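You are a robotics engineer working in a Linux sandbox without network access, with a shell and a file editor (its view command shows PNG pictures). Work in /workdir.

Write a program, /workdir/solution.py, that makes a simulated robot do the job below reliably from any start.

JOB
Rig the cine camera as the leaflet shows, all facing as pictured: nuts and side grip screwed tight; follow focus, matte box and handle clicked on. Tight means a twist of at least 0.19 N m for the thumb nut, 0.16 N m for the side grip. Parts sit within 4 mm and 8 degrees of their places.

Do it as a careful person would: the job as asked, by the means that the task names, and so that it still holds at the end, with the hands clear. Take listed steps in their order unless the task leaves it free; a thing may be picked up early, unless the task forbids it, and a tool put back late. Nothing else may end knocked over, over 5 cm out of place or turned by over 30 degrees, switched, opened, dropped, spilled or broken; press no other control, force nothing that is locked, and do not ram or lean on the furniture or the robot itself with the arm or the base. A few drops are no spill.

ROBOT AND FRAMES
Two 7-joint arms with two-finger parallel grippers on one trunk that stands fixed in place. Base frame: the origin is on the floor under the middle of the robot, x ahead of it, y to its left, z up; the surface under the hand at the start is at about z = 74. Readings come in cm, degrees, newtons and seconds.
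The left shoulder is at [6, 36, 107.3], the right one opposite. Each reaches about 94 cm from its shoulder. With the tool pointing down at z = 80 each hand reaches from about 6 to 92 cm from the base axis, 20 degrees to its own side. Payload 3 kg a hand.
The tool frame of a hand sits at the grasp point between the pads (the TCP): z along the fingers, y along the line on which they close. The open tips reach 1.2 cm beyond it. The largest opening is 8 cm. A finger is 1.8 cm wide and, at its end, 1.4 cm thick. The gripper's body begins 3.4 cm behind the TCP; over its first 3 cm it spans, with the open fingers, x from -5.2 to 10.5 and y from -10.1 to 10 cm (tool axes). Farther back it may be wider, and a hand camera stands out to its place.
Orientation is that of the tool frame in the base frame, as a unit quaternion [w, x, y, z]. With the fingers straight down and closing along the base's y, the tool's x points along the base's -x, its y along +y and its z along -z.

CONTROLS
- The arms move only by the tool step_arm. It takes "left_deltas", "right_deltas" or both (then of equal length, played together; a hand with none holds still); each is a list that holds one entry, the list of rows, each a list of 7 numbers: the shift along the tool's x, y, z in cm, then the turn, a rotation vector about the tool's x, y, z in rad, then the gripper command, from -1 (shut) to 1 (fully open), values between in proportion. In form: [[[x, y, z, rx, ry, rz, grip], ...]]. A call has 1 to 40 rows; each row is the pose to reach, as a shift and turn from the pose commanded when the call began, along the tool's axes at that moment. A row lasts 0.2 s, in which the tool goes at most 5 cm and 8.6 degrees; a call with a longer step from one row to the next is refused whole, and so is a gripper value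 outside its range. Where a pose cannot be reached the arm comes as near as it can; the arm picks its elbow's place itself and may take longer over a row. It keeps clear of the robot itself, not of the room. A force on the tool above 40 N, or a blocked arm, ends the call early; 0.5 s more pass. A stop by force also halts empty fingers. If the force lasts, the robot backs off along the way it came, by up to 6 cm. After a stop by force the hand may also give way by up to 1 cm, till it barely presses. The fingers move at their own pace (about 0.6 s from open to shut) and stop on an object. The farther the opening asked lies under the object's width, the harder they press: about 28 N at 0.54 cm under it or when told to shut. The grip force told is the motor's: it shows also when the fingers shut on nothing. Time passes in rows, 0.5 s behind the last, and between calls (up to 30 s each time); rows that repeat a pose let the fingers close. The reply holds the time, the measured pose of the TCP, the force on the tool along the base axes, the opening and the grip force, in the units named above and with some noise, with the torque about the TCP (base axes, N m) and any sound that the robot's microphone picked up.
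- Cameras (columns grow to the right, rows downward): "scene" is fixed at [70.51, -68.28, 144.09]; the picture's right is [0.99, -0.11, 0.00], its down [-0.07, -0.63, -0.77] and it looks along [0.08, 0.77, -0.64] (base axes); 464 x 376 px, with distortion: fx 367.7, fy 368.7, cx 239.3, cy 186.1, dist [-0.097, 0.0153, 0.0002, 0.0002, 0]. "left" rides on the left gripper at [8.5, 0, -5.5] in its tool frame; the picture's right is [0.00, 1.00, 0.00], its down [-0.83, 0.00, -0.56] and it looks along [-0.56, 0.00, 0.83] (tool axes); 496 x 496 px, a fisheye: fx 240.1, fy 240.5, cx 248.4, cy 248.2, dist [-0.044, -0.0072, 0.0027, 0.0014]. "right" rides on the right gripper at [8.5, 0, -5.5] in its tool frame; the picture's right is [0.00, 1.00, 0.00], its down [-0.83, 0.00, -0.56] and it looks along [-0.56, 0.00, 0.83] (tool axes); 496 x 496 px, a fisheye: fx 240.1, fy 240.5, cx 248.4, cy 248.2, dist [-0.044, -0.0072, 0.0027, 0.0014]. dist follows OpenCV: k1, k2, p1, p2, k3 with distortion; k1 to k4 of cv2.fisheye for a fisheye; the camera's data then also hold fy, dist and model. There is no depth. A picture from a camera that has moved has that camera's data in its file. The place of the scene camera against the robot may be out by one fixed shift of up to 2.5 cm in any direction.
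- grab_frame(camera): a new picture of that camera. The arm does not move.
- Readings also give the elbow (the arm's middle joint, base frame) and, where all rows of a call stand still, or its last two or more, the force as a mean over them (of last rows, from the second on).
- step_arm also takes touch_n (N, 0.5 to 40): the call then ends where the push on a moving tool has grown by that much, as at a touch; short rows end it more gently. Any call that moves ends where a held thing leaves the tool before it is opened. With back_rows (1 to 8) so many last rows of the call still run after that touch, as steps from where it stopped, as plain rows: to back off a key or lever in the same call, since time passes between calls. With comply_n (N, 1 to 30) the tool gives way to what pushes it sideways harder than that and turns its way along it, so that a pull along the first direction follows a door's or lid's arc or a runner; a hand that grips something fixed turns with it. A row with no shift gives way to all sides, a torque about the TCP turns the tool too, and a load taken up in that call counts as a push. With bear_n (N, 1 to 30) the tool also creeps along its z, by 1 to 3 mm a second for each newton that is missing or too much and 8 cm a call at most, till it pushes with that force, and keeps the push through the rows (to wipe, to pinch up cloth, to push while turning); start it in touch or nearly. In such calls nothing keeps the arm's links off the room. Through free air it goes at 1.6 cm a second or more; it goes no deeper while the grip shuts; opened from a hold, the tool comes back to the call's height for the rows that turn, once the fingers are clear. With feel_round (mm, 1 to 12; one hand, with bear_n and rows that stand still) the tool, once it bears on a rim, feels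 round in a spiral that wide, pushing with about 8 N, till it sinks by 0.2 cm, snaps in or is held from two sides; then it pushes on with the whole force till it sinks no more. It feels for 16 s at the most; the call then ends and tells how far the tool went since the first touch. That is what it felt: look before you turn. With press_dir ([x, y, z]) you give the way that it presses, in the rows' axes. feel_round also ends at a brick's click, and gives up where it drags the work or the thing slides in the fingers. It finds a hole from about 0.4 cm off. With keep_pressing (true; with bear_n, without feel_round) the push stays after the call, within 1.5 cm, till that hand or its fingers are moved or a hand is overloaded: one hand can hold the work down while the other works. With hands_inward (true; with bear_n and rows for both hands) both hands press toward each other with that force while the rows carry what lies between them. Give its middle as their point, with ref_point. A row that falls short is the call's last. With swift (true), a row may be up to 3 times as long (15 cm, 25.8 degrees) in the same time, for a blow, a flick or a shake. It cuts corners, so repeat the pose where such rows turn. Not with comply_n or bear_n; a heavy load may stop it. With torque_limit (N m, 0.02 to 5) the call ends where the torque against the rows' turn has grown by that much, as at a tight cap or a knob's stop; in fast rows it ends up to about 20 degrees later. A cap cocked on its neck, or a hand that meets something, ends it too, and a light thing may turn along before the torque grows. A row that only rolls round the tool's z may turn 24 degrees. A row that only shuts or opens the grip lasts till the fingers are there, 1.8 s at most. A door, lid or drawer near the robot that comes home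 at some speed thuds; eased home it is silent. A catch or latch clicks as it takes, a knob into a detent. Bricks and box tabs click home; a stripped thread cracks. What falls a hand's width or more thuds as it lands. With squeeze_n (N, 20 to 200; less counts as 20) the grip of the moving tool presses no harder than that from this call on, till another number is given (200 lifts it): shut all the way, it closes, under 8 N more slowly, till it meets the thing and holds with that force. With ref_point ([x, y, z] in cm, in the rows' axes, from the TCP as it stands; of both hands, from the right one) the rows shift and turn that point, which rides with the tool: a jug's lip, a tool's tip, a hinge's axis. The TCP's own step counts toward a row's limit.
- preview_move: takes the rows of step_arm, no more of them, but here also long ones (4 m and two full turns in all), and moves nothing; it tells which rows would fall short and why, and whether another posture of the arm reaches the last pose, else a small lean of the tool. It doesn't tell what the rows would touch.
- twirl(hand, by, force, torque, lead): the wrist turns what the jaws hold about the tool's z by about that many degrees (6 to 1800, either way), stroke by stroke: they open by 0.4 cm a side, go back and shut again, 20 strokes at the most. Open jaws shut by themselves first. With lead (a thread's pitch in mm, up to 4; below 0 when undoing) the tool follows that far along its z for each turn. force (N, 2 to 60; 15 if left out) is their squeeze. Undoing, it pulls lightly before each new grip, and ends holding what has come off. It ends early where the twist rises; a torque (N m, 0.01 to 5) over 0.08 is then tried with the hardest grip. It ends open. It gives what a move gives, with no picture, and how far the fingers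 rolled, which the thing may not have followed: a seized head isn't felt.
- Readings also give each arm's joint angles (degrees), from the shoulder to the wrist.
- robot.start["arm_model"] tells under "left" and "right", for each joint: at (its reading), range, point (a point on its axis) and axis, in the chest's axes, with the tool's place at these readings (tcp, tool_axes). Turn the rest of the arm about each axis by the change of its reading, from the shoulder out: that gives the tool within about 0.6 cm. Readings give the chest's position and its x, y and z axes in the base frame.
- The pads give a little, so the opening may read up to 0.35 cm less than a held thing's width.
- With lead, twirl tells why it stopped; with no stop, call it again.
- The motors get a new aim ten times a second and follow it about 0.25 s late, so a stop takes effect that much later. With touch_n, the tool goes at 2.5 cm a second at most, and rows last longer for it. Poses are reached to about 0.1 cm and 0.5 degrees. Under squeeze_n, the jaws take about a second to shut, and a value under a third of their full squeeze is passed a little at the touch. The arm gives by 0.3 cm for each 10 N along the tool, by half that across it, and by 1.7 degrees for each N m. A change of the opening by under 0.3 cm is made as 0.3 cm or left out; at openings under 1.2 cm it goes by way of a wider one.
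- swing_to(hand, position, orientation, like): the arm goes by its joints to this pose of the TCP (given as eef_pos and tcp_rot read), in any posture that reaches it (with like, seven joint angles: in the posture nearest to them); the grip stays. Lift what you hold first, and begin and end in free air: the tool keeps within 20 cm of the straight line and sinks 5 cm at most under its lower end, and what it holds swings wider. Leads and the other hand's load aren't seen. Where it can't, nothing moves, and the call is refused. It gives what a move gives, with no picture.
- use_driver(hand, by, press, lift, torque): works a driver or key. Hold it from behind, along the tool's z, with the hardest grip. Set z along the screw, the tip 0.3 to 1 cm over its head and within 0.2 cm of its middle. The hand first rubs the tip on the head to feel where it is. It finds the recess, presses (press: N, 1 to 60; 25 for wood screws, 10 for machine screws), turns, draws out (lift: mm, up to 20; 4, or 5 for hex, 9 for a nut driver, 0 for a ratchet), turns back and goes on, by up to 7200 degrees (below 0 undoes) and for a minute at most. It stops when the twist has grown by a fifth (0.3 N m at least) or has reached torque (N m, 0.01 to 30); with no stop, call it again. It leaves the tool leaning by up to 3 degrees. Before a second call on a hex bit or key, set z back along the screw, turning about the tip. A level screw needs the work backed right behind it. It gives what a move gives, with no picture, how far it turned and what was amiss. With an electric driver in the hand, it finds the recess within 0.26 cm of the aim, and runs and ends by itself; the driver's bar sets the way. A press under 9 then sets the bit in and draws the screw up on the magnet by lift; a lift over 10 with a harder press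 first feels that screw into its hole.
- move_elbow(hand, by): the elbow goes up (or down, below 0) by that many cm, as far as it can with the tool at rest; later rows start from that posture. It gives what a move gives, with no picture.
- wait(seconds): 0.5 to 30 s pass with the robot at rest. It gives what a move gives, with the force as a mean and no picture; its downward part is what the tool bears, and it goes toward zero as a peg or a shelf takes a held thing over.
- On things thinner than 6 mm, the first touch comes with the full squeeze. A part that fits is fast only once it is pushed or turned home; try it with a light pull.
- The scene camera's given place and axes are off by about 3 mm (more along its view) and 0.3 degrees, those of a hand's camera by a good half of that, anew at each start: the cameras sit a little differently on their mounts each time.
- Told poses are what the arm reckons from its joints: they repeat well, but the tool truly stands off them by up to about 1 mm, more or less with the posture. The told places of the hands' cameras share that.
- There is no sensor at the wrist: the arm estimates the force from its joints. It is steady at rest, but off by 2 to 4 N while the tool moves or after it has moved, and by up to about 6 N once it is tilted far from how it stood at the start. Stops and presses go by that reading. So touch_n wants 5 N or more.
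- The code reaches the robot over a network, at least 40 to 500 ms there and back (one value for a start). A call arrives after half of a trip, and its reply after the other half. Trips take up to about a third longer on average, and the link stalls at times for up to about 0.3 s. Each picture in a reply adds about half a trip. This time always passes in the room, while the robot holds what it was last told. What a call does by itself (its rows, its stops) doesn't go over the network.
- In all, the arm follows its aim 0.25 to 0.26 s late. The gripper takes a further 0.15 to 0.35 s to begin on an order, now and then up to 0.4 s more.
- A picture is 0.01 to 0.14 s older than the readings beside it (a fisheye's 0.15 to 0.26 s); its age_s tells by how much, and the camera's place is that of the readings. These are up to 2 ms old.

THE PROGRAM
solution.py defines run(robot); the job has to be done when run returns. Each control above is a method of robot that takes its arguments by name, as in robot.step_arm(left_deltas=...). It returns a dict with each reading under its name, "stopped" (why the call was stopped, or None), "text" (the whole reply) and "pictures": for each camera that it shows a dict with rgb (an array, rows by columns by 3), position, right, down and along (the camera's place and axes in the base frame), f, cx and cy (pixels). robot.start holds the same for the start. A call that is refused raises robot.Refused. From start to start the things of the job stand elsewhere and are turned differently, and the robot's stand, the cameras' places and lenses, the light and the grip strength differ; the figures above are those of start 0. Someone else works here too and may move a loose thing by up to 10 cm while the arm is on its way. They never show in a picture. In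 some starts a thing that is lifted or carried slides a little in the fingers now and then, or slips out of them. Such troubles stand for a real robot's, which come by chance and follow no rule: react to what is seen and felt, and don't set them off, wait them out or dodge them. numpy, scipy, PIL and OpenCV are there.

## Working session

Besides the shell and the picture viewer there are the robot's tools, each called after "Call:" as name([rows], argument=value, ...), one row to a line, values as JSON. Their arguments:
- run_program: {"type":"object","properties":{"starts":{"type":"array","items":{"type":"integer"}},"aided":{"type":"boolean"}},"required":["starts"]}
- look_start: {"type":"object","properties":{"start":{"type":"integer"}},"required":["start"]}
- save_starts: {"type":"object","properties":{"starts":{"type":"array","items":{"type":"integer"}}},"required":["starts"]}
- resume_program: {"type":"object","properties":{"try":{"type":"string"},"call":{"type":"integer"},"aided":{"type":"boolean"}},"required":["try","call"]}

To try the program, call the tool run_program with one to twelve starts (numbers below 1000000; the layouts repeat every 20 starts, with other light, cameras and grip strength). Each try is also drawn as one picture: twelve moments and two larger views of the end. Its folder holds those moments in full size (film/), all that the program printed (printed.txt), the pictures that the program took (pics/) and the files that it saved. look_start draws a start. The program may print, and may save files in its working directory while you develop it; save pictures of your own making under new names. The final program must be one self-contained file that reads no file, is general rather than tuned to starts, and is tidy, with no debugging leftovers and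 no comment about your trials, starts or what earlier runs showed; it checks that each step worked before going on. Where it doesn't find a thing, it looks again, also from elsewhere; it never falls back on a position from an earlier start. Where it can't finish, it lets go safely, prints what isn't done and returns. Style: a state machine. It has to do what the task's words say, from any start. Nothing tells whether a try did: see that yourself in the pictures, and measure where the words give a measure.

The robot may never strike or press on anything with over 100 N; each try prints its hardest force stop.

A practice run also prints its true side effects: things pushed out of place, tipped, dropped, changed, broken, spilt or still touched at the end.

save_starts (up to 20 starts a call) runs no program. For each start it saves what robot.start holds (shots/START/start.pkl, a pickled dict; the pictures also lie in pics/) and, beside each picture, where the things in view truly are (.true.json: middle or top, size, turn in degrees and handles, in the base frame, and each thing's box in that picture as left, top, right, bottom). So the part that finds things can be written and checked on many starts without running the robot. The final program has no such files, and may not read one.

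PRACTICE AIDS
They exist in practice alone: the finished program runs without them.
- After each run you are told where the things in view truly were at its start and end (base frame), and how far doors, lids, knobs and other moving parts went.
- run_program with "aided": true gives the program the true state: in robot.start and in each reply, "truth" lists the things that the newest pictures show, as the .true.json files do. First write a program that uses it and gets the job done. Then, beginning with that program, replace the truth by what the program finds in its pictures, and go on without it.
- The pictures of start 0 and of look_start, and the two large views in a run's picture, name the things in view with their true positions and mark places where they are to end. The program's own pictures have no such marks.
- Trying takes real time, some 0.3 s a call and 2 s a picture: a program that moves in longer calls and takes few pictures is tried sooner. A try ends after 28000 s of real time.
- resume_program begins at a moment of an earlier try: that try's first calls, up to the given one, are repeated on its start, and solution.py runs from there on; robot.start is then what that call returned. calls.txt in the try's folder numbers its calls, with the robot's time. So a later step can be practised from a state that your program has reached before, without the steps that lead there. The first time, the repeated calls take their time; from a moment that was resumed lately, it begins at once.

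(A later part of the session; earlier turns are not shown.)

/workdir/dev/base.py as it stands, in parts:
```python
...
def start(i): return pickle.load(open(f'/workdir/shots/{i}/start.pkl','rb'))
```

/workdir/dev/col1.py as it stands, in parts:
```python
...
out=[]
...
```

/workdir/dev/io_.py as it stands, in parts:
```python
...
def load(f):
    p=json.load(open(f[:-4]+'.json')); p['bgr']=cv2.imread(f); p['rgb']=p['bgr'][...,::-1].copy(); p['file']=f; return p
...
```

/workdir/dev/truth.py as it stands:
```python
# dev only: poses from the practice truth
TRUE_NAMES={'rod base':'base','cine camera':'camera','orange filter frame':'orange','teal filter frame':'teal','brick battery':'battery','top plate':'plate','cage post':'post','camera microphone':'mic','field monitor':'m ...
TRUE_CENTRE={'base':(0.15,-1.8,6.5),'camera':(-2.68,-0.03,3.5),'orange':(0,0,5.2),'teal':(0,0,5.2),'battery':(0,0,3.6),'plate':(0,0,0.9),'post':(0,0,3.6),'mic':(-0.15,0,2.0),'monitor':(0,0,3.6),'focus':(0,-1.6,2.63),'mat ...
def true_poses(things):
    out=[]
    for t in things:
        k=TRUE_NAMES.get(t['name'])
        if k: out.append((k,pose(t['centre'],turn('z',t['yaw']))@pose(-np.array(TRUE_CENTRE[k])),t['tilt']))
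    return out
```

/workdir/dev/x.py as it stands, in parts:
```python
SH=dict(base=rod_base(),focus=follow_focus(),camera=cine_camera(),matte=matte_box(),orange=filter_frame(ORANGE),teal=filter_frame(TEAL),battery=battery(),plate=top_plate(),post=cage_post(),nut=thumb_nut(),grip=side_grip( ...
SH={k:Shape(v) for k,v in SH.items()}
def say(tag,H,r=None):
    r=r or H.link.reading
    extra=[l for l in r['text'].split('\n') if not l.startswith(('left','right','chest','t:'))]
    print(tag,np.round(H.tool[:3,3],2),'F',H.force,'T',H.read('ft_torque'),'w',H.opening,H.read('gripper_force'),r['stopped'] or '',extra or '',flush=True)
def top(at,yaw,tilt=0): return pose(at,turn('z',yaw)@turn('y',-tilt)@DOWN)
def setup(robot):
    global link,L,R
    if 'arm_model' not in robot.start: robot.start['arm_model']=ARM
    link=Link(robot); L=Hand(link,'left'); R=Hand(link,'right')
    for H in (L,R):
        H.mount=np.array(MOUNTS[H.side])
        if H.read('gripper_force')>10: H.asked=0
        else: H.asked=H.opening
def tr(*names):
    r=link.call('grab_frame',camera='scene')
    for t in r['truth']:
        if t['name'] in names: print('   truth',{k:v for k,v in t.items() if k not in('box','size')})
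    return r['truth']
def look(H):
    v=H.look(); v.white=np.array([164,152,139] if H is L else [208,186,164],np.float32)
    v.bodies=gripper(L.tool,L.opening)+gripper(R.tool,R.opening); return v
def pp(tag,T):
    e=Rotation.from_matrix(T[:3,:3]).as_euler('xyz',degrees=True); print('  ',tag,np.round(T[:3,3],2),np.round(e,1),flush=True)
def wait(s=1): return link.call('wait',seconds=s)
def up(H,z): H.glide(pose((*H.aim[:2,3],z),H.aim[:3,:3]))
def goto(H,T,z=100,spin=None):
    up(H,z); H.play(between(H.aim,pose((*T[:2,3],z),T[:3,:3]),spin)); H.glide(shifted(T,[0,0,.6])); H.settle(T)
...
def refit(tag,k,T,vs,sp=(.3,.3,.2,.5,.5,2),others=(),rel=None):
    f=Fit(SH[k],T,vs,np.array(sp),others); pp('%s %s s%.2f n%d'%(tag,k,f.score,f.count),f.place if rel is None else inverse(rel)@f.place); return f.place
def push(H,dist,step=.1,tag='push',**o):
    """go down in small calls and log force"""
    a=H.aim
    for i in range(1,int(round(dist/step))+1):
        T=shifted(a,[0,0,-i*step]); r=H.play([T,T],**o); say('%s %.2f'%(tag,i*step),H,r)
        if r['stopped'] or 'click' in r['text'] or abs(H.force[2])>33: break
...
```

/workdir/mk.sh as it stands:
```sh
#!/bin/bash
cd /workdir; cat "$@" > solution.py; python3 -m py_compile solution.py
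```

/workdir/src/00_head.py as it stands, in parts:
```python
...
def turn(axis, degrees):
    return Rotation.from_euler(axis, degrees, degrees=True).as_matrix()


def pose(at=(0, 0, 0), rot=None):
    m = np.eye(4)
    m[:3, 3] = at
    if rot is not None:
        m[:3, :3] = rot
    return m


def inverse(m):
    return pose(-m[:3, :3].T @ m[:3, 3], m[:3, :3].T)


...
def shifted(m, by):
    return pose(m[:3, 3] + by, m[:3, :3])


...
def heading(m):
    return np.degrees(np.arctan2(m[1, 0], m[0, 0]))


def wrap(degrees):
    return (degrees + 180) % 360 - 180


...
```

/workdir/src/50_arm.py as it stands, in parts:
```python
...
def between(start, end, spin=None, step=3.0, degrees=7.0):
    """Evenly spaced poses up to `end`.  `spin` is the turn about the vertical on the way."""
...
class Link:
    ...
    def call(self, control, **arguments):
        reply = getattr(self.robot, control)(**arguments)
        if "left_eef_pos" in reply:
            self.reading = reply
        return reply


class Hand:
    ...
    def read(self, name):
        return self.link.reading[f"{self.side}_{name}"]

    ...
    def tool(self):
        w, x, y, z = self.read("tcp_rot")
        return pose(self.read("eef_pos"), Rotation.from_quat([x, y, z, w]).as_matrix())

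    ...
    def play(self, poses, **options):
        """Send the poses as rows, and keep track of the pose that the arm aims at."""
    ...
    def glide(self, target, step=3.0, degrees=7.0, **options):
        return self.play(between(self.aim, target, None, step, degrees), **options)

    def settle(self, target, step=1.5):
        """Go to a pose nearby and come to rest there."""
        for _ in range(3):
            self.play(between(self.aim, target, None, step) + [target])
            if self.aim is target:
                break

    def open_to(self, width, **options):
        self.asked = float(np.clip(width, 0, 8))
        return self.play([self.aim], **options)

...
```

Call:
resume_program(try="013_start14", call=182, aided=true)

```text
start 14: the program ran to its end; ended at 312 s after 12 calls; force stops 0; side effects: rig base is still touched; picture: runs/014_start14/film.png
truly, at the start (base frame, cm): rod base middle [55.6, -4.5, 80.5], turned 82.0 degrees; cine camera middle [65.5, 21.3, 77.9], turned -90.0 degrees; orange filter frame middle [50.0, 29.5, 79.6], turned -90.0 degrees; teal filter frame middle [50.0, 34.0, 79.6], turned -90.0 degrees; brick battery middle [54.0, 17.2, 78.0], turned -90.0 degrees; top plate middle [50.5, -46.3, 76.0], turned -73.0 degrees; cage post middle [56.5, -27.0, 78.0], turned -90.0 degrees; cage post middle [56.5, -32.0, 78.0], turned -90.0 degrees; camera microphone middle [62.0, -33.6, 76.4], turned -90.0 degrees; field monitor middle [64.5, -43.0, 78.0], turned -90.0 degrees; follow focus middle [50.9, 23.0, 77.0], turned -90.0 degrees; matte box middle [63.0, 33.2, 79.7], turned 83.0 degrees; thumb nut middle [46.5, -27.0, 75.1], turned 90.0 degrees; thumb nut middle [46.5, -32.5, 75.1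], turned 90.0 degrees; side grip middle [51.5, -29.5, 78.8], turned 90.0 degrees; top handle middle [67.5, -29.0, 77.4], turned -90.0 degrees
truly, at the end (base frame, cm): rod base middle [56.4, -8.0, 80.5], turned -116.0 degrees; cine camera middle [65.5, 21.3, 77.9], turned -90.0 degrees; orange filter frame middle [50.0, 29.5, 79.6], turned -90.0 degrees; teal filter frame middle [50.0, 34.0, 79.6], turned -90.0 degrees; brick battery middle [54.0, 17.2, 78.0], turned -90.0 degrees; top plate middle [50.5, -46.3, 76.0], turned -73.0 degrees; cage post middle [56.5, -27.0, 78.0], turned -90.0 degrees; cage post middle [56.5, -32.0, 78.0], turned -90.0 degrees; camera microphone middle [62.0, -33.6, 76.4], turned -90.0 degrees; field monitor middle [64.5, -43.0, 78.0], turned -90.0 degrees; follow focus middle [58.8, -3.7, 78.6], turned -116.0 degrees; matte box middle [63.0, 33.2, 79.7], turned 83.0 degrees; thumb nut middle [46.5, -27.0, 75.1], turned 90.0 degrees; thumb nut middle [46.5, -32.5, 75.1], turned 90.0 degrees; side grip middle [46.7, -15.3, 79.5], turned 98.0 degrees; top handle middle [67.5, -29.0, 77.4], turned -90.0 degrees
twirl 90 yaw 120 > 30 dt 7.3 [ 46.31 -16.36  82.31] F [ 0.  -0.6  0.1] T [0.08, -0.18, 0.08] w 4.38 0.0  ['fingers rolled: 90.0', 'strokes: 2']
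   truth {'name': 'side grip', 'centre': [46.4, -16.3, 79.7], 'yaw': 14.0, 'tilt': 0, 'foot_top_z': [75.3, 84.1]}
twirl 130 yaw 121 > 350 dt 8.4 [ 46.41 -16.33  82.31] F [-1.2 -2.2  0.5] T [0.27, -0.17, 0.09] w 4.38 0.2  ['fingers rolled: 130.0', 'strokes: 2']
   truth {'name': 'side grip', 'centre': [46.4, -16.3, 79.7], 'yaw': -116.0, 'tilt': 0, 'foot_top_z': [75.3, 84.1]}
twirl 170 yaw 120 > 3 dt 18.1 [ 46.34 -16.13  82.17] F [-0.9 -1.4 -0.2] T [0.1, -0.18, 0.12] w 4.38 0.1  ['fingers rolled: 170.0', 'strokes: 3']
   truth {'name': 'side grip', 'centre': [46.7, -16.1, 79.6], 'yaw': 60.0, 'tilt': 0, 'foot_top_z': [75.2, 84.0]}
twirl 300 yaw 121 > 337 dt 39.0 [ 47.3  -15.96  82.19] F [ 0.1 -0.9  0.2] T [0.17, 0.02, 0.09] w 4.37 0.0  ['fingers rolled: 300.0', 'strokes: 6']
   truth {'name': 'side grip', 'centre': [47.3, -15.9, 79.5], 'yaw': 100.0, 'tilt': 0, 'foot_top_z': [75.1, 83.9]}
```

```bash
cd /workdir; cat > dev/e7.py <<'E'
def run(robot):
    setup(robot)
    home=top((46.47,-16.33,0),118)
    for i in range(14):
        t0=link.reading['t']; h0=heading(R.tool)+180
        r=link.call('twirl',hand='right',by=110,force=20,torque=0.3,lead=1.5); R.aim=R.tool; R.asked=R.opening
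        say('twirl yaw %.0f > %.0f dt %.1f'%(h0,heading(R.tool)+180,r['t']-t0),R)
        R.play(between(R.aim,shifted(home,[0,0,R.aim[2,3]]),118-wrap(heading(R.tool)+180),3,20))
        if 'fingers rolled: 110' not in r['text']: break
    tr('side grip','rod base'); print(r.keys())
    up(R,96)
E
./mk.sh src/*.py dev/truth.py dev/x.py dev/e7.py
```

```text
(no output)
```

Call:
resume_program(try="013_start14", call=182, aided=true)

```text
start 14: the program ran to its end; ended at 331 s after 20 calls; force stops 0; side effects: none; picture: runs/015_start14/film.png
truly, at the start (base frame, cm): rod base middle [55.6, -4.5, 80.5], turned 82.0 degrees; cine camera middle [65.5, 21.3, 77.9], turned -90.0 degrees; orange filter frame middle [50.0, 29.5, 79.6], turned -90.0 degrees; teal filter frame middle [50.0, 34.0, 79.6], turned -90.0 degrees; brick battery middle [54.0, 17.2, 78.0], turned -90.0 degrees; top plate middle [50.5, -46.3, 76.0], turned -73.0 degrees; cage post middle [56.5, -27.0, 78.0], turned -90.0 degrees; cage post middle [56.5, -32.0, 78.0], turned -90.0 degrees; camera microphone middle [62.0, -33.6, 76.4], turned -90.0 degrees; field monitor middle [64.5, -43.0, 78.0], turned -90.0 degrees; follow focus middle [50.9, 23.0, 77.0], turned -90.0 degrees; matte box middle [63.0, 33.2, 79.7], turned 83.0 degrees; thumb nut middle [46.5, -27.0, 75.1], turned 90.0 degrees; thumb nut middle [46.5, -32.5, 75.1], turned 90.0 degrees; side grip middle [51.5, -29.5, 78.8], turned 90.0 degrees; top handle middle [67.5, -29.0, 77.4], turned -90.0 degrees
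truly, at the end (base frame, cm): rod base middle [52.1, -5.5, 80.5], turned -90.0 degrees; cine camera middle [65.5, 21.3, 77.9], turned -90.0 degrees; orange filter frame middle [50.0, 29.5, 79.6], turned -90.0 degrees; teal filter frame middle [50.0, 34.0, 79.6], turned -90.0 degrees; brick battery middle [54.0, 17.2, 78.0], turned -90.0 degrees; top plate middle [50.5, -46.3, 76.0], turned -73.0 degrees; cage post middle [56.5, -27.0, 78.0], turned -90.0 degrees; cage post middle [56.5, -32.0, 78.0], turned -90.0 degrees; camera microphone middle [62.0, -33.6, 76.4], turned -90.0 degrees; field monitor middle [64.5, -43.0, 78.0], turned -90.0 degrees; follow focus middle [52.4, -0.6, 78.6], turned -90.0 degrees; matte box middle [63.0, 33.2, 79.7], turned 83.0 degrees; thumb nut middle [46.5, -27.0, 75.1], turned 90.0 degrees; thumb nut middle [46.5, -32.5, 75.1], turned 90.0 degrees; side grip middle [46.4, -16.3, 79.4], turned -155.0 degrees; top handle middle [67.5, -29.0, 77.4], turned -90.0 degrees
twirl yaw 120 > 10 dt 7.3 [ 46.29 -16.33  82.31] F [ 0.3 -0.8  0. ] T [0.09, -0.13, 0.07] w 4.38 0.0  ['fingers rolled: 110.0', 'strokes: 2']
twirl yaw 119 > 8 dt 8.1 [ 46.36 -16.28  82.33] F [-0.7 -1.   0.4] T [0.09, -0.19, 0.04] w 4.38 0.0  ['fingers rolled: 110.0', 'strokes: 2']
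twirl yaw 119 > 8 dt 8.1 [ 46.37 -16.28  82.32] F [-0.3 -1.7  1. ] T [0.2, -0.13, 0.01] w 4.38 0.0  ['fingers rolled: 110.0', 'strokes: 2']
twirl yaw 118 > 8 dt 8.2 [ 46.29 -16.31  82.31] F [ 0.1 -1.1  0.7] T [0.05, -0.08, 0.04] w 4.28 0.0  ['fingers rolled: 110.0', 'strokes: 2']
twirl yaw 118 > 8 dt 8.1 [ 46.4  -16.27  82.27] F [-0.3 -1.7  0.3] T [0.2, -0.17, 0.21] w 4.28 0.0  ['fingers rolled: 110.0', 'strokes: 2']
twirl yaw 118 > 8 dt 8.1 [ 46.31 -16.28  82.26] F [ 0.4 -1.7  0.8] T [0.18, -0.09, 0.17] w 4.27 0.2  ['fingers rolled: 110.0', 'strokes: 2']
twirl yaw 118 > 8 dt 7.8 [ 46.24 -16.3   82.25] F [ 0.  -1.1  1.1] T [0.28, -0.14, 0.13] w 4.27 0.0  ['fingers rolled: 110.0', 'strokes: 2']
twirl yaw 118 > 8 dt 8.1 [ 46.31 -16.3   82.22] F [-0.5 -1.3  1.6] T [0.23, -0.16, 0.14] w 4.27 0.1  ['fingers rolled: 110.0', 'strokes: 2']
twirl yaw 118 > 348 dt 17.5 [ 46.42 -16.27  82.29] F [-1.  -2.9  1.7] T [0.37, -0.15, 0.05] w 4.27 0.2 the twist at the wrist rose to the torque asked for ['fingers rolled: 77.0', 'strokes: 3', 'stopped: the twist at the wrist rose to the torque asked for']
   truth {'name': 'rod base', 'centre': [52.1, -5.5, 80.5], 'yaw': -90.0, 'tilt': 0, 'foot_top_z': [74.0, 87.1]}
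   truth {'name': 'side grip', 'centre': [46.4, -16.3, 79.4], 'yaw': -155.0, 'tilt': 0, 'foot_top_z': [75.0, 83.8]}
dict_keys(['stopped', 'text', 't', 'left_eef_pos', 'left_tcp_rot', 'left_wrist_force', 'left_mean force', 'left_ft_torque', 'left_grip_width', 'left_gripper_force', 'left_joint angles', 'left_elbow', 'right_eef_pos', 'right_tcp_rot', 'right_wrist_force', 'right_mean force', 'right_ft_torque', 'right_grip_width', 'right_gripper_force', 'right_joint angles', 'right_elbow', 'chest position', 'chest axes', 'fingers rolled', 'strokes', 'truth', 'pictures'])
```

```bash
cd /workdir; tail -3 runs/015_start14/calls.txt
```

```text
200 329.4 s step_arm
201 329.5 s grab_frame
202 331.4 s step_arm
```

```bash
cd /workdir; cat >> dev/x.py <<'E'
def pick(H,k,P,g,w,inside=False,z=100):
    G=P@g; H.open_to(w); goto(H,G,z); H.open_to(8 if inside else 0); say('closed '+k,H); rel=inverse(H.tool)@P
    H.glide(shifted(H.aim,[0,0,1]),.5); up(H,z); return rel
def place(H,k,rel,hosts,seat,entry,offs,z=100,go=.8,sp=(.1,.1,.05,1.5,1.5,1.5)):
    B=hosts[0][1]; S=B@seat
    goto(H,shifted(S,[0,0,entry+.7])@inverse(rel),z); say('hover '+k,H)
    v=look(H); bodies=[(SH[h],T) for h,T in hosts]
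    B2=refit('own',hosts[0][0],B,[v],(.15,.15,.05,.1,.1,.5),[(SH[k],H.tool@rel)]+bodies[1:]); P=refit('own',k,H.tool@rel,[v],sp,bodies,rel=B2)
    rel=inverse(H.tool)@P; pp('rel',rel); S=B2@seat; out=[]
    for d in offs:
        T=shifted(S@pose((*d,0)),[0,0,entry+.3])@inverse(rel); H.settle(T); z0=H.tool[2,3]
        r=H.glide(shifted(T,[0,0,-.3-go]),.15,touch_n=8); e=(inverse(S)@H.tool@rel)[:3,3]
        out.append('%s:%.2f(%.2f,%.2f)F%.0f'%(d,entry-e[2],e[0],e[1],np.linalg.norm(H.force)))
        H.glide(shifted(H.aim,[0,0,z0-H.tool[2,3]]))
    print('  ',' '.join(out),flush=True)
    T=shifted(S,[0,0,entry+.3])@inverse(rel); H.settle(T)
    r=H.glide(shifted(S,[0,0,-.6])@inverse(rel),.3,touch_n=8); say('down',H); pp('seat',inverse(B2)@H.tool@rel)
    return rel,B2
OFFS=[(0,0),(.1,0),(-.1,0),(0,.1),(0,-.1),(.2,0),(-.2,0),(0,.2),(0,-.2),(.35,0),(0,-.35)]
E
sed -i "s/extra=\[l for l in r\['text'\].split('\\\\n') if not l.startswith(('left','right','chest','t:'))\]/extra=[l for l in r['text'].split('\\\\n') if not l.startswith(('left','right','chest','t:','stopped','stops so'))]/; s/r\['stopped'\] or '',extra/(r['stopped'] or '')[:70],extra/" dev/x.py
cat > dev/e7.py <<'E'
def run(robot):
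    setup(robot)
    B=pose((54.0,-5.33,74),turn('z',-90)); hosts=[('base',B),('focus',B@pose((-4.71,0,1.98))),('grip',B@pose((10.96,-7.5,.98)))]
    up(L,100); L.glide(top((52,22,102),-90)); R.play(between(R.aim,top((48,-24,100),90)))
    for i,(y,s) in enumerate(((-27,1),(-32,-1))):
        rel=pick(R,'post',pose((56.5,y,74.4),turn('z',-90)),top((0,0,6.3),180),3.5)
        rel,B2=place(R,'post',rel,hosts,pose((4.83,s*4.2,3.97)),9.08,OFFS if i==0 else [],sp=(.1,.1,.05,1.5,1.5,.01))
        R.open_to(3.5); up(R,100); hosts.append(('post',B@pose((4.83,s*4.2,3.97))))
    R.glide(top((48,-28,100),90))
    rel=pick(L,'camera',pose((65.52,18.65,74.4),turn('z',-89.8)),top((-1.5,0,5.8),0),7.5); wait(); say('weight',L)
    rel,B2=place(L,'camera',rel,hosts,pose((2.45,0,3.97)),.43,OFFS,go=.6)
    L.open_to(7); up(L,100); hosts.append(('camera',B@pose((2.45,0,3.97))))
    rel=pick(L,'matte',pose((62.98,33.16,74.4),turn('z',82.8)),top((.88,0,10.3),180),2.5,True); wait(); say('weight',L); look(L)
    L.play(between(L.aim,top((58,20,100),0))); L.play(between(L.aim,top((56,14,100),90-10)))
    tr('cage post','cine camera','matte box')
E
./mk.sh src/*.py dev/truth.py dev/x.py dev/e7.py
```

```text
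(no output)
```

```bash
cd /workdir; python3 - <<'E'
s=open('dev/e7.py').read()
s=s.replace("top((.88,0,10.3),180)","top((.88,0,10.3),0)")
a=s.index("    L.play(between(L.aim,top((58,20,100),0)))")
s=s[:a]+'''    L.play(between(L.aim,top((58,20,100),0)))
    rel,B2=place(L,'matte',rel,hosts,pose((-10.65,0,1.98)),1.6,[(0,0),(0,.15),(0,-.25),(.3,0),(-.3,0)],go=1.3)
    push(L,1.5,.15)
    L.glide(shifted(L.aim,[0,0,.8])); L.open_to(2.5); up(L,94); L.settle(L.aim); refit('after','matte',B2@pose((-10.65,0,1.98)),[look(L)],rel=B2)
    tr('cage post','cine camera','matte box')
'''
open('dev/e7.py','w').write(s)
E
./mk.sh src/*.py dev/truth.py dev/x.py dev/e7.py
```

```text
(no output)
```

Call:
resume_program(try="015_start14", call=202, aided=true)

```text
start 14: the program ran to its end; ended at 578 s after 171 calls; force stops 0; side effects: none; picture: runs/016_start14/film.png
truly, at the start (base frame, cm): rod base middle [55.6, -4.5, 80.5], turned 82.0 degrees; cine camera middle [65.5, 21.3, 77.9], turned -90.0 degrees; orange filter frame middle [50.0, 29.5, 79.6], turned -90.0 degrees; teal filter frame middle [50.0, 34.0, 79.6], turned -90.0 degrees; brick battery middle [54.0, 17.2, 78.0], turned -90.0 degrees; top plate middle [50.5, -46.3, 76.0], turned -73.0 degrees; cage post middle [56.5, -27.0, 78.0], turned -90.0 degrees; cage post middle [56.5, -32.0, 78.0], turned -90.0 degrees; camera microphone middle [62.0, -33.6, 76.4], turned -90.0 degrees; field monitor middle [64.5, -43.0, 78.0], turned -90.0 degrees; follow focus middle [50.9, 23.0, 77.0], turned -90.0 degrees; matte box middle [63.0, 33.2, 79.7], turned 83.0 degrees; thumb nut middle [46.5, -27.0, 75.1], turned 90.0 degrees; thumb nut middle [46.5, -32.5, 75.1], turned 90.0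 degrees; side grip middle [51.5, -29.5, 78.8], turned 90.0 degrees; top handle middle [67.5, -29.0, 77.4], turned -90.0 degrees
truly, at the end (base frame, cm): rod base middle [52.0, -5.5, 80.5], turned -90.0 degrees; cine camera middle [53.8, -5.0, 81.5], turned -90.0 degrees; orange filter frame middle [50.0, 29.5, 79.6], turned -90.0 degrees; teal filter frame middle [50.0, 34.0, 79.6], turned -90.0 degrees; brick battery middle [54.0, 17.2, 78.0], turned -90.0 degrees; top plate middle [50.5, -46.3, 76.0], turned -73.0 degrees; cage post middle [58.1, -10.2, 81.6], turned -90.0 degrees; cage post middle [49.6, -10.2, 81.6], turned -90.0 degrees; camera microphone middle [62.0, -33.6, 76.4], turned -90.0 degrees; field monitor middle [64.5, -43.0, 78.0], turned -90.0 degrees; follow focus middle [52.3, -0.6, 78.6], turned -90.0 degrees; matte box middle [53.8, 5.2, 81.3], turned -89.0 degrees; thumb nut middle [46.5, -27.0, 75.1], turned 90.0 degrees; thumb nut middle [46.5, -32.5, 75.1], turned 90.0 degrees; side grip middle [46.4, -16.3, 79.4], turned -155.0 degrees; top handle middle [67.5, -29.0, 77.4], turned -90.0 degrees
1)F4 (-0.2, 0):0.36(-0.09,-0.00)F2 (0, 0.2):0.00(0.05,0.13)F4 (0, -0.2):0.03(0.05,-0.11)F3 (0.35, 0):-0.13(0.40,-0.05)F1 (0, -0.35):-0.09(-0.09,-0.22)F3
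down [53.93 -6.31 83.92] F [ 1.3 -0.4 -4.6] T [0.13, -0.18, -0.16] w 5.59 30.5 stopped in row 4 (left hand): the force on the tool changed by as much 
   seat [ 2.44 -0.02  4.28] [ 0.1 -0.2 -0.1]
closed matte [62.93 34.   84.68] F [-1.  -0.8 -0.1] T [0.1, -0.04, 0.03] w 3.96 0.1  
weight [62.93 34.   99.89] F [-0.5 -1.7 -0.4] T [0.31, 0.02, -0.07] w 3.96 0.1  
hover matte [53.96  4.45 88.55] F [-0.8 -0.6 -1.9] T [0.18, 0.11, -0.06] w 3.96 0.0  
   own base s0.28 n44 [53.88 -5.29 74.  ] [ -0.   -0.  -89.6]
   own matte s0.63 n400 [-10.47   0.03   4.28] [-0.7 -0.4 -0.4]
   rel [ 0.75 -0.16 10.27] [ 179.1    0.3 -179.8]
   (0, 0):1.28(0.10,0.13)F5 (0, 0.15):1.30(0.13,0.12)F3 (0, -0.25):0.46(0.11,-0.27)F1 (0.3, 0):1.26(0.14,0.06)F3 (-0.3, 0):0.51(-0.28,0.09)F2
down [53.76  4.59 86.35] F [ 2.3 -1.6  0.2] T [0.07, -0.06, -0.02] w 3.96 0.0 stopped in row 9 (left hand): the force on the tool changed by as much 
   seat [-10.58   0.     2.08] [ 0.3 -0.5 -0.1]
push 0.15 [53.79  4.58 86.34] F [ 2.5 -2.   4.2] T [0.03, -0.11, -0.06] w 3.96 0.0  
push 0.30 [53.77  4.56 86.33] F [ 2.1 -1.7  6.5] T [0.08, -0.1, -0.03] w 3.96 0.0  
push 0.45 [53.8   4.56 86.33] F [ 1.4 -1.4  9.1] T [0.09, -0.02, -0.05] w 3.96 0.0  
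push 0.60 [53.83  4.52 86.33] F [ 0.8 -1.  13.4] T [0.08, -0.02, -0.02] w 3.96 0.0  
push 0.75 [53.79  4.53 86.32] F [ 1.5 -0.9 15.2] T [0.11, 0.0, -0.02] w 3.96 0.1  
push 0.90 [53.84  4.5  86.21] F [ 2.6 -1.6 17.3] T [0.14, 0.16, -0.02] w 3.96 0.1  ['heard: snap']
push 1.05 [53.84  4.5  86.21] F [ 2.1 -1.1 19.5] T [0.16, 0.13, -0.02] w 3.96 0.0  
push 1.20 [53.85  4.5  86.2 ] F [ 0.6 -0.1 24.1] T [0.17, 0.18, -0.02] w 3.96 0.1  
push 1.35 [53.85  4.5  86.2 ] F [ 0.   0.7 26.3] T [0.16, 0.21, -0.03] w 3.96 0.1  
push 1.50 [53.85  4.5  86.2 ] F [-1.5  1.7 30.9] T [0.17, 0.25, -0.01] w 3.96 0.2  
   after matte s0.67 n400 [-10.52   0.05   1.88] [ 0.  -0.2  0.2]
   truth {'name': 'cine camera', 'centre': [53.8, -5.0, 81.5], 'yaw': -90.0, 'tilt': 2, 'foot_top_z': [77.8, 85.3]}
   truth {'name': 'cage post', 'centre': [58.1, -10.2, 81.6], 'yaw': -90.0, 'tilt': 0, 'foot_top_z': [78.0, 85.2]}
   truth {'name': 'cage post', 'centre': [49.6, -10.2, 81.6], 'yaw': -90.0, 'tilt': 0, 'foot_top_z': [78.0, 85.2]}
   truth {'name': 'matte box', 'centre': [53.8, 5.2, 81.3], 'yaw': -89.0, 'tilt': 0, 'foot_top_z': [76.0, 86.6]}
```

```bash
cd /workdir; tail -3 runs/016_start14/calls.txt; cat runs/016_start14/printed.txt
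```

```text
371 577.5 s step_arm
372 577.6 s grab_frame
373 577.9 s grab_frame
closed post [ 56.53 -26.99  80.69] F [-1.4 -2.2  1.4] T [0.21, -0.2, 0.18] w 1.56 29.8  
hover post [ 58.24 -10.08  94.02] F [-1.  -0.6  0.9] T [0.16, -0.19, 0.15] w 1.56 30.0  
   own base s0.63 n400 [53.99 -5.38 73.98] [ -0.   -0.  -90.2]
   own post s0.71 n98 [ 4.66  4.27 13.76] [-0.2  0.4  0.2]
   rel [-0.04  0.03  6.28] [179.5  -0.5   0.2]
   (0, 0):0.84(0.01,0.00)F2 (0.1, 0):0.79(0.01,0.00)F2 (-0.1, 0):0.83(-0.09,-0.03)F4 (0, 0.1):0.84(-0.01,0.03)F2 (0, -0.1):0.83(-0.04,-0.10)F2 (0.2, 0):0.78(0.05,-0.02)F3 (-0.2, 0):0.79(-0.16,-0.02)F3 (0, 0.2):0.12(-0.11,0.09)F2 (0, -0.2):0.81(-0.03,-0.09)F2 (0.35, 0):-0.06(0.37,0.11)F2 (0, -0.35):-0.05(-0.04,-0.33)F2
down [ 58.1  -10.22  84.26] F [-0.8 -0.4  1.5] T [0.17, -0.36, 0.18] w 1.56 30.0 stopped in row 34 (right hand): the force on the tool changed by as mu 
   seat [4.88 4.15 4.  ] [-0.  -0.4 -0.3]
closed post [ 56.51 -32.07  80.66] F [-1.3 -0.9  2.3] T [0.17, -0.28, 0.15] w 1.56 29.9  
hover post [ 49.85 -10.3   94.03] F [-0.6 -0.4  0.4] T [0.07, -0.2, 0.16] w 1.56 29.5  
   own base s0.64 n400 [53.97 -5.36 73.97] [  0.   -0.  -90.4]
   own post s0.66 n100 [ 4.85 -4.06 13.81] [0.4 0.5 0.8]
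   rel [-0.07 -0.06  6.25] [-1.793e+02 -1.000e-01 -0.000e+00]
   
down [ 49.74 -10.29  84.25] F [ 0.4 -0.1  2.5] T [-0.04, -0.18, 0.13] w 1.56 30.1 stopped in row 34 (right hand): the force on the tool changed by as mu 
   seat [ 4.86 -4.21  4.03] [0.1 0.4 0.3]
closed camera [65.46 20.15 80.09] F [-0.4  0.   0.2] T [0.01, 0.06, -0.06] w 5.6 30.3  
weight [65.47 20.17 99.93] F [-0.7 -0.8 -4.3] T [0.14, -0.09, -0.11] w 5.59 30.2  
hover camera [53.83 -6.29 84.8 ] F [-1.  -1.4 -2.9] T [0.18, -0.07, -0.01] w 5.59 30.2  
   own base s0.55 n228 [53.96 -5.35 73.96] [  0.   -0.  -90.2]
   own camera s0.54 n315 [ 2.43 -0.15  5.16] [-0.2 -0.3 -0.1]
   rel [-1.45  0.05  5.69] [-1.795e+02 -1.000e-01  1.799e+02]
   (0, 0):0.15(-0.02,-0.05)F3 (0.1, 0):0.03(0.07,-0.08)F3 (-0.1, 0):0.36(-0.02,0.04)F3 (0, 0.1):0.08(0.02,0.09)F4 (0, -0.1):0.35(-0.01,-0.02)F3 (0.2, 0):0.01(0.13,0.01)F4 (-0.2, 0):0.36(-0.09,-0.00)F2 (0, 0.2):0.00(0.05,0.13)F4 (0, -0.2):0.03(0.05,-0.11)F3 (0.35, 0):-0.13(0.40,-0.05)F1 (0, -0.35):-0.09(-0.09,-0.22)F3
down [53.93 -6.31 83.92] F [ 1.3 -0.4 -4.6] T [0.13, -0.18, -0.16] w 5.59 30.5 stopped in row 4 (left hand): the force on the tool changed by as much 
   seat [ 2.44 -0.02  4.28] [ 0.1 -0.2 -0.1]
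closed matte [62.93 34.   84.68] F [-1.  -0.8 -0.1] T [0.1, -0.04, 0.03] w 3.96 0.1  
weight [62.93 34.   99.89] F [-0.5 -1.7 -0.4] T [0.31, 0.02, -0.07] w 3.96 0.1  
hover matte [53.96  4.45 88.55] F [-0.8 -0.6 -1.9] T [0.18, 0.11, -0.06] w 3.96 0.0  
   own base s0.28 n44 [53.88 -5.29 74.  ] [ -0.   -0.  -89.6]
   own matte s0.63 n400 [-10.47   0.03   4.28] [-0.7 -0.4 -0.4]
   rel [ 0.75 -0.16 10.27] [ 179.1    0.3 -179.8]
   (0, 0):1.28(0.10,0.13)F5 (0, 0.15):1.30(0.13,0.12)F3 (0, -0.25):0.46(0.11,-0.27)F1 (0.3, 0):1.26(0.14,0.06)F3 (-0.3, 0):0.51(-0.28,0.09)F2
down [53.76  4.59 86.35] F [ 2.3 -1.6  0.2] T [0.07, -0.06, -0.02] w 3.96 0.0 stopped in row 9 (left hand): the force on the tool changed by as much 
   seat [-10.58   0.     2.08] [ 0.3 -0.5 -0.1]
push 0.15 [53.79  4.58 86.34] F [ 2.5 -2.   4.2] T [0.03, -0.11, -0.06] w 3.96 0.0  
push 0.30 [53.77  4.56 86.33] F [ 2.1 -1.7  6.5] T [0.08, -0.1, -0.03] w 3.96 0.0  
push 0.45 [53.8   4.56 86.33] F [ 1.4 -1.4  9.1] T [0.09, -0.02, -0.05] w 3.96 0.0  
push 0.60 [53.83  4.52 86.33] F [ 0.8 -1.  13.4] T [0.08, -0.02, -0.02] w 3.96 0.0  
push 0.75 [53.79  4.53 86.32] F [ 1.5 -0.9 15.2] T [0.11, 0.0, -0.02] w 3.96 0.1  
push 0.90 [53.84  4.5  86.21] F [ 2.6 -1.6 17.3] T [0.14, 0.16, -0.02] w 3.96 0.1  ['heard: snap']
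push 1.05 [53.84  4.5  86.21] F [ 2.1 -1.1 19.5] T [0.16, 0.13, -0.02] w 3.96 0.0  
push 1.20 [53.85  4.5  86.2 ] F [ 0.6 -0.1 24.1] T [0.17, 0.18, -0.02] w 3.96 0.1  
push 1.35 [53.85  4.5  86.2 ] F [ 0.   0.7 26.3] T [0.16, 0.21, -0.03] w 3.96 0.1  
push 1.50 [53.85  4.5  86.2 ] F [-1.5  1.7 30.9] T [0.17, 0.25, -0.01] w 3.96 0.2  
   after matte s0.67 n400 [-10.52   0.05   1.88] [ 0.  -0.2  0.2]
   truth {'name': 'cine camera', 'centre': [53.8, -5.0, 81.5], 'yaw': -90.0, 'tilt': 2, 'foot_top_z': [77.8, 85.3]}
   truth {'name': 'cage post', 'centre': [58.1, -10.2, 81.6], 'yaw': -90.0, 'tilt': 0, 'foot_top_z': [78.0, 85.2]}
   truth {'name': 'cage post', 'centre': [49.6, -10.2, 81.6], 'yaw': -90.0, 'tilt': 0, 'foot_top_z': [78.0, 85.2]}
   truth {'name': 'matte box', 'centre': [53.8, 5.2, 81.3], 'yaw': -89.0, 'tilt': 0, 'foot_top_z': [76.0, 86.6]}
```

```bash
cd /workdir; cat >> dev/x.py <<'E'
def seat_it(H,k,rel,hosts,seat,entry,off=(0,0),z=100,sp=(.1,.1,.05,1.5,1.5,1.5),feel=4,bear=12,hs=(.1,.1,.05,.1,.1,.4)):
    B=hosts[0][1]; S=B@seat
    goto(H,shifted(S,[0,0,entry+.7])@inverse(rel),z); say('hover '+k,H)
    v=look(H); bodies=[(SH[h],T) for h,T in hosts]
    B2=refit('own',hosts[0][0],B,[v],hs,[(SH[k],H.tool@rel)]+bodies[1:]); P=refit('own',k,H.tool@rel,[v],sp,bodies,rel=B2)
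    rel=inverse(H.tool)@P; pp('rel',rel); S=B2@seat@pose((*off,0))
    H.settle(shifted(S,[0,0,entry+.3])@inverse(rel))
    r=H.glide(shifted(S,[0,0,-.6])@inverse(rel),.3,touch_n=7); say('down',H); E=inverse(B2)@H.tool@rel; pp('at',E)
    if E[2,3]-seat[2,3]>0.17:
        t0=H.link.reading['t']; r=H.play([H.aim]*2,feel_round=feel,bear_n=bear); print('   ',r['text'].split('\n')[-3:],'dt',r['t']-t0); say('felt',H); H.aim=H.tool; pp('at',inverse(B2)@H.tool@rel)
    return rel,B2
E
cat > dev/e7.py <<'E'
def run(robot):
    setup(robot)
    B=pose((53.87,-5.33,74),turn('z',-90)); hosts=[('base',B),('focus',B@pose((-4.71,0,1.98))),('grip',B@pose((10.96,-7.5,.98))),('post',B@pose((4.83,4.2,3.97))),('post',B@pose((4.83,-4.2,3.97))),('matte',B@pose((-10.52,0,1.95)))]
    C=refit('cam','camera',B@pose((2.45,0,4.1)),[look(L)],(.2,.2,.2,2,2,1),rel=B)
    rel=pick(L,'camera',C,top((-1.5,0,5.8),0),7.5,z=90)
    rel,B2=seat_it(L,'camera',rel,hosts,pose((2.4,0,3.97)),.55,(.2,.15),z=90)
    L.open_to(7); up(L,100); hosts.append(('camera',B@pose((2.45,0,3.97)))); tr('cine camera','rod base')
    for k,y,x in (('teal',34,1.78),('orange',29.5,-.01)):
        rel=pick(L,k,pose((50,y,74.4),turn('z',-90)),top((0,0,9.6),0),4.5,z=98)
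        h=[hosts[5]]+hosts[:5]+hosts[6:]
        rel,M=seat_it(L,k,rel,h,pose((x,0,2.63)),7.97,z=98,feel=3,hs=(.15,.15,.05,.5,.5,1)); L.open_to(4.5); up(L,98); hosts.append((k,M@pose((x,0,2.63))))
    tr('teal filter frame','orange filter frame','matte box')
    L.glide(top((52,25,100),-90))
E
./mk.sh src/*.py dev/truth.py dev/x.py dev/e7.py
```

```text
(no output)
```

Call:
resume_program(try="016_start14", call=371, aided=true)

```text
start 14: the program ran to its end; ended at 699 s after 56 calls; force stops 1, the hardest at 40 N; side effects: none; picture: runs/017_start14/film.png
truly, at the start (base frame, cm): rod base middle [55.6, -4.5, 80.5], turned 82.0 degrees; cine camera middle [65.5, 21.3, 77.9], turned -90.0 degrees; orange filter frame middle [50.0, 29.5, 79.6], turned -90.0 degrees; teal filter frame middle [50.0, 34.0, 79.6], turned -90.0 degrees; brick battery middle [54.0, 17.2, 78.0], turned -90.0 degrees; top plate middle [50.5, -46.3, 76.0], turned -73.0 degrees; cage post middle [56.5, -27.0, 78.0], turned -90.0 degrees; cage post middle [56.5, -32.0, 78.0], turned -90.0 degrees; camera microphone middle [62.0, -33.6, 76.4], turned -90.0 degrees; field monitor middle [64.5, -43.0, 78.0], turned -90.0 degrees; follow focus middle [50.9, 23.0, 77.0], turned -90.0 degrees; matte box middle [63.0, 33.2, 79.7], turned 83.0 degrees; thumb nut middle [46.5, -27.0, 75.1], turned 90.0 degrees; thumb nut middle [46.5, -32.5, 75.1], turned 90.0 degrees; side grip middle [51.5, -29.5, 78.8], turned 90.0 degrees; top handle middle [67.5, -29.0, 77.4], turned -90.0 degrees
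truly, at the end (base frame, cm): rod base middle [51.9, -5.4, 80.5], turned -90.0 degrees; cine camera middle [64.2, 21.4, 77.9], turned -89.0 degrees; orange filter frame middle [54.1, 5.6, 80.0], turned -90.0 degrees; teal filter frame middle [53.8, 6.6, 79.8], turned -90.0 degrees; brick battery middle [54.0, 18.3, 78.0], turned -90.0 degrees; top plate middle [50.5, -46.3, 76.0], turned -73.0 degrees; cage post middle [57.9, -10.1, 81.6], turned -93.0 degrees; cage post middle [49.5, -10.0, 81.6], turned -100.0 degrees; camera microphone middle [62.0, -33.6, 76.4], turned -90.0 degrees; field monitor middle [64.5, -43.0, 78.0], turned -90.0 degrees; follow focus middle [52.2, -0.4, 78.6], turned -91.0 degrees; matte box middle [53.8, 11.0, 77.6], turned -90.0 degrees; thumb nut middle [46.5, -27.0, 75.1], turned 90.0 degrees; thumb nut middle [46.5, -32.5, 75.1], turned 90.0 degrees; side grip middle [46.1, -16.1, 79.4], turned -156.0 degrees; top handle middle [67.5, -29.0, 77.4], turned -90.0 degrees
   cam camera s0.18 n329 [2.45 0.05 4.07] [-0.6 -0.4  0.5]
closed camera [54.02 -6.18 83.83] F [ 0.   0.8 -0.2] T [-0.04, 0.1, 0.01] w 0.0 24.0  
hover camera [53.94 -6.17 84.98] F [-2.  -0.3 -0.2] T [0.18, -0.03, 0.0] w 0.0 23.7  
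   own base s0.59 n78 [53.74 -5.28 73.96] [  0.   -0.  -90.2]
   own camera s0.08 n284 [2.44 0.25 5.25] [-1.1  0.2 -1.4]
   rel [-1.58  0.03  5.77] [ 178.9   -0.  -178.2]
down [53.7  -6.34 83.11] F [-0.3  0.3 -0.2] T [0.07, 0.05, -0.04] w 0.0 23.3  
   at [2.62 0.17 3.38] [ 0.1  0.2 -0.1]
   truth {'name': 'rod base', 'centre': [51.9, -5.4, 80.5], 'yaw': -90.0, 'tilt': 0, 'foot_top_z': [74.0, 87.1]}
   truth {'name': 'cine camera', 'centre': [64.2, 21.4, 77.9], 'yaw': -89.0, 'tilt': 0, 'foot_top_z': [74.4, 81.4]}
closed teal [49.9  33.99 83.96] F [-1.5  0.2  0.3] T [0.0, -0.06, -0.15] w 2.55 30.1  
hover teal [53.77  3.44 96.82] F [-2.1 -0.7 -0.2] T [0.13, -0.17, -0.05] w 2.55 29.9  
   own matte s0.10 n400 [53.91  5.16 75.95] [ -0.    0.2 -89.8]
   own teal s0.65 n324 [ 1.7  -0.15 11.24] [ 0.1 -0.6 -0.5]
   rel [-0.04 -0.01  9.63] [ 180.     0.4 -179.7]
down [53.92  3.3  87.61] F [-0.2 -0.2  1.1] T [0.17, 0.08, 0.04] w 2.55 29.8  
   at [ 1.81 -0.    2.03] [ 0.  -0.2  0. ]
closed orange [49.98 29.49 83.98] F [-0.6 -0.4  0.2] T [0.13, 0.05, -0.03] w 2.55 29.9  
hover orange [53.85  5.21 96.81] F [-1.7 -1.  -0.1] T [0.17, 0.01, -0.08] w 2.55 29.5  
   own matte s0.05 n399 [53.96  5.24 75.95] [ -0.2  -0.1 -89.9]
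   own orange s0.63 n325 [ 0.04 -0.14 11.21] [ 0.2  0.1 -0.2]
   rel [-0.02 -0.02  9.65] [ 1.799e+02  1.000e-01 -1.797e+02]
down [54.02  5.17 89.3 ] F [-1.5 -0.8  0.6] T [0.11, -0.16, -0.02] w 2.55 29.8 stopped in row 27 (left hand): the force on the tool changed by as muc 
   at [0.09 0.07 3.7 ] [ 0.3  0.1 -0.2]
    ['chest position: [-0.03, 0.0, 107.3]', 'chest axes: [[1.0, 0.0, 0.0002], [0.0, 1.0, 0.0], [-0.0002, 0.0, 1.0]]', 'stops so far: 1, the hardest at 40 N'] dt 17.0
felt [54.16  5.19 87.47] F [-3.1 -2.3  8.1] T [-0.22, -0.18, -0.18] w 2.55 29.7  ['the left tool went since the first touch: [0.15, -0.03, -1.84]']
   at [0.19 0.2  1.87] [ 0.2 -0.7  0.9]
   truth {'name': 'orange filter frame', 'centre': [54.1, 5.6, 80.0], 'yaw': -90.0, 'tilt': 65, 'foot_top_z': [77.5, 82.4]}
   truth {'name': 'teal filter frame', 'centre': [53.8, 6.6, 79.8], 'yaw': -90.0, 'tilt': 65, 'foot_top_z': [77.3, 82.3]}
   truth {'name': 'matte box', 'centre': [53.8, 11.0, 77.6], 'yaw': -90.0, 'tilt': 88, 'foot_top_z': [74.8, 80.4]}
```

```bash
cd /workdir; tail -3 runs/017_start14/calls.txt; head -c 2500 runs/017_start14/printed.txt
```

```text
425 697.1 s step_arm
426 697.2 s grab_frame
427 699.3 s step_arm
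   cam camera s0.18 n329 [2.45 0.05 4.07] [-0.6 -0.4  0.5]
closed camera [54.02 -6.18 83.83] F [ 0.   0.8 -0.2] T [-0.04, 0.1, 0.01] w 0.0 24.0  
hover camera [53.94 -6.17 84.98] F [-2.  -0.3 -0.2] T [0.18, -0.03, 0.0] w 0.0 23.7  
   own base s0.59 n78 [53.74 -5.28 73.96] [  0.   -0.  -90.2]
   own camera s0.08 n284 [2.44 0.25 5.25] [-1.1  0.2 -1.4]
   rel [-1.58  0.03  5.77] [ 178.9   -0.  -178.2]
down [53.7  -6.34 83.11] F [-0.3  0.3 -0.2] T [0.07, 0.05, -0.04] w 0.0 23.3  
   at [2.62 0.17 3.38] [ 0.1  0.2 -0.1]
   truth {'name': 'rod base', 'centre': [51.9, -5.4, 80.5], 'yaw': -90.0, 'tilt': 0, 'foot_top_z': [74.0, 87.1]}
   truth {'name': 'cine camera', 'centre': [64.2, 21.4, 77.9], 'yaw': -89.0, 'tilt': 0, 'foot_top_z': [74.4, 81.4]}
closed teal [49.9  33.99 83.96] F [-1.5  0.2  0.3] T [0.0, -0.06, -0.15] w 2.55 30.1  
hover teal [53.77  3.44 96.82] F [-2.1 -0.7 -0.2] T [0.13, -0.17, -0.05] w 2.55 29.9  
   own matte s0.10 n400 [53.91  5.16 75.95] [ -0.    0.2 -89.8]
   own teal s0.65 n324 [ 1.7  -0.15 11.24] [ 0.1 -0.6 -0.5]
   rel [-0.04 -0.01  9.63] [ 180.     0.4 -179.7]
down [53.92  3.3  87.61] F [-0.2 -0.2  1.1] T [0.17, 0.08, 0.04] w 2.55 29.8  
   at [ 1.81 -0.    2.03] [ 0.  -0.2  0. ]
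closed orange [49.98 29.49 83.98] F [-0.6 -0.4  0.2] T [0.13, 0.05, -0.03] w 2.55 29.9  
hover orange [53.85  5.21 96.81] F [-1.7 -1.  -0.1] T [0.17, 0.01, -0.08] w 2.55 29.5  
   own matte s0.05 n399 [53.96  5.24 75.95] [ -0.2  -0.1 -89.9]
   own orange s0.63 n325 [ 0.04 -0.14 11.21] [ 0.2  0.1 -0.2]
   rel [-0.02 -0.02  9.65] [ 1.799e+02  1.000e-01 -1.797e+02]
down [54.02  5.17 89.3 ] F [-1.5 -0.8  0.6] T [0.11, -0.16, -0.02] w 2.55 29.8 stopped in row 27 (left hand): the force on the tool changed by as muc 
   at [0.09 0.07 3.7 ] [ 0.3  0.1 -0.2]
    ['chest position: [-0.03, 0.0, 107.3]', 'chest axes: [[1.0, 0.0, 0.0002], [0.0, 1.0, 0.0], [-0.0002, 0.0, 1.0]]', 'stops so far: 1, the hardest at 40 N'] dt 17.0
felt [54.16  5.19 87.47] F [-3.1 -2.3  8.1] T [-0.22, -0.18, -0.18] w 2.55 29.7  ['the left tool went since the first touch: [0.15, -0.03, -1.84]']
   at [0.19 0.2  1.87] [ 0.2 -0.7  0.9]
   truth {'name': 'orange filter frame', 'centre': [54.1, 5.6, 80.0], 'yaw': -90.0, 'tilt': 65, 'foot_top_z': [77.5, 82.4]}
   truth {'name': 'teal filter frame', 'centre': [53.8, 6.6, 79.8], 'yaw': -90.0, 'tilt': 65, 'foot_top_z': [77.3, 82.3]}
   truth {'name': 'matte box', 'centre': [53.8, 11.0, 77.6], 'yaw': -90.0, 'tilt': 88, 'foot_top_z': [74.8, 80.4]}
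```

```bash
cd /workdir
python3 - <<'E'
import json
for i in range(20):
    seen={}
    for c in ['scene','left','right']:
        for t in json.load(open(f'/workdir/shots/{i}/pics/000_{c}.true.json'))['things']:
            if 'tray' in t['name'] or 'leaf' in t['name'] or t['name']=='rod base': seen[t['name']]=(t['centre'],t['yaw'])+((t['size'],) if i<2 else ())
    print(i,seen)
E
cat > dev/e8.py <<'E'
import pickle
def run(robot):
    setup(robot); out=[('start',{k:v for k,v in robot.start.items()})]
    for a,b in (((50,38),(50,-12)),((50,12),(50,-38)),((68,12),(68,-38)),((68,38),(68,-12))):
        P=[between(H.aim,top((*p,103),0),None,4.5) for H,p in ((L,a),(R,b))]; n=max(map(len,P))+1
        rows={}
        for H,ps in zip((L,R),P):
            ps=ps+[ps[-1]]*(n-len(ps)); st=[inverse(H.aim)@p for p in ps]; H.aim=ps[-1]
            rows[H.side+'_deltas']=[[[*map(float,s[:3,3]),*map(float,Rotation.from_matrix(s[:3,:3]).as_rotvec()),1] for s in st]]
        r=link.call('step_arm',**rows)
        for H in (L,R): out.append((H.side,r,link.call('grab_frame',camera=H.side)))
    pickle.dump(out,open('log.pkl','wb'))
E
./mk.sh src/*.py dev/truth.py dev/x.py dev/e8.py
```

```text
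0 {'rod base': ([80.5, 2.3, 80.5], 7.0, [26.5, 14.5, 13.1])}
1 {'rod base': ([53.7, -9.6, 80.5], -27.0, [26.5, 14.5, 13.1])}
2 {'rod base': ([66.5, -3.5, 80.5], 159.0)}
3 {'rod base': ([66.5, -15.8, 80.5], -165.0)}
4 {'rod base': ([58.0, -3.5, 80.5], 10.0)}
5 {'rod base': ([60.4, 4.1, 80.5], 59.0)}
6 {'rod base': ([60.6, 3.8, 80.5], 26.0)}
7 {'rod base': ([65.5, -6.5, 80.5], -50.0)}
8 {'rod base': ([62.1, 12.7, 80.5], 9.0)}
9 {'rod base': ([59.7, -8.8, 80.5], 101.0)}
10 {'rod base': ([72.9, 8.8, 80.5], 94.0)}
11 {'rod base': ([56.9, -2.7, 80.5], 154.0)}
12 {'rod base': ([66.1, -6.2, 80.5], 8.0)}
13 {'rod base': ([56.8, -4.3, 80.5], 42.0)}
14 {'rod base': ([55.6, -4.5, 80.5], 82.0)}
15 {'rod base': ([75.0, 2.0, 80.5], -19.0)}
16 {'rod base': ([65.9, 7.1, 80.5], -93.0)}
17 {'rod base': ([58.9, 10.0, 80.5], -56.0)}
18 {'rod base': ([81.5, 11.0, 80.5], 104.0)}
19 {'rod base': ([68.1, 0.5, 80.5], 98.0)}
```

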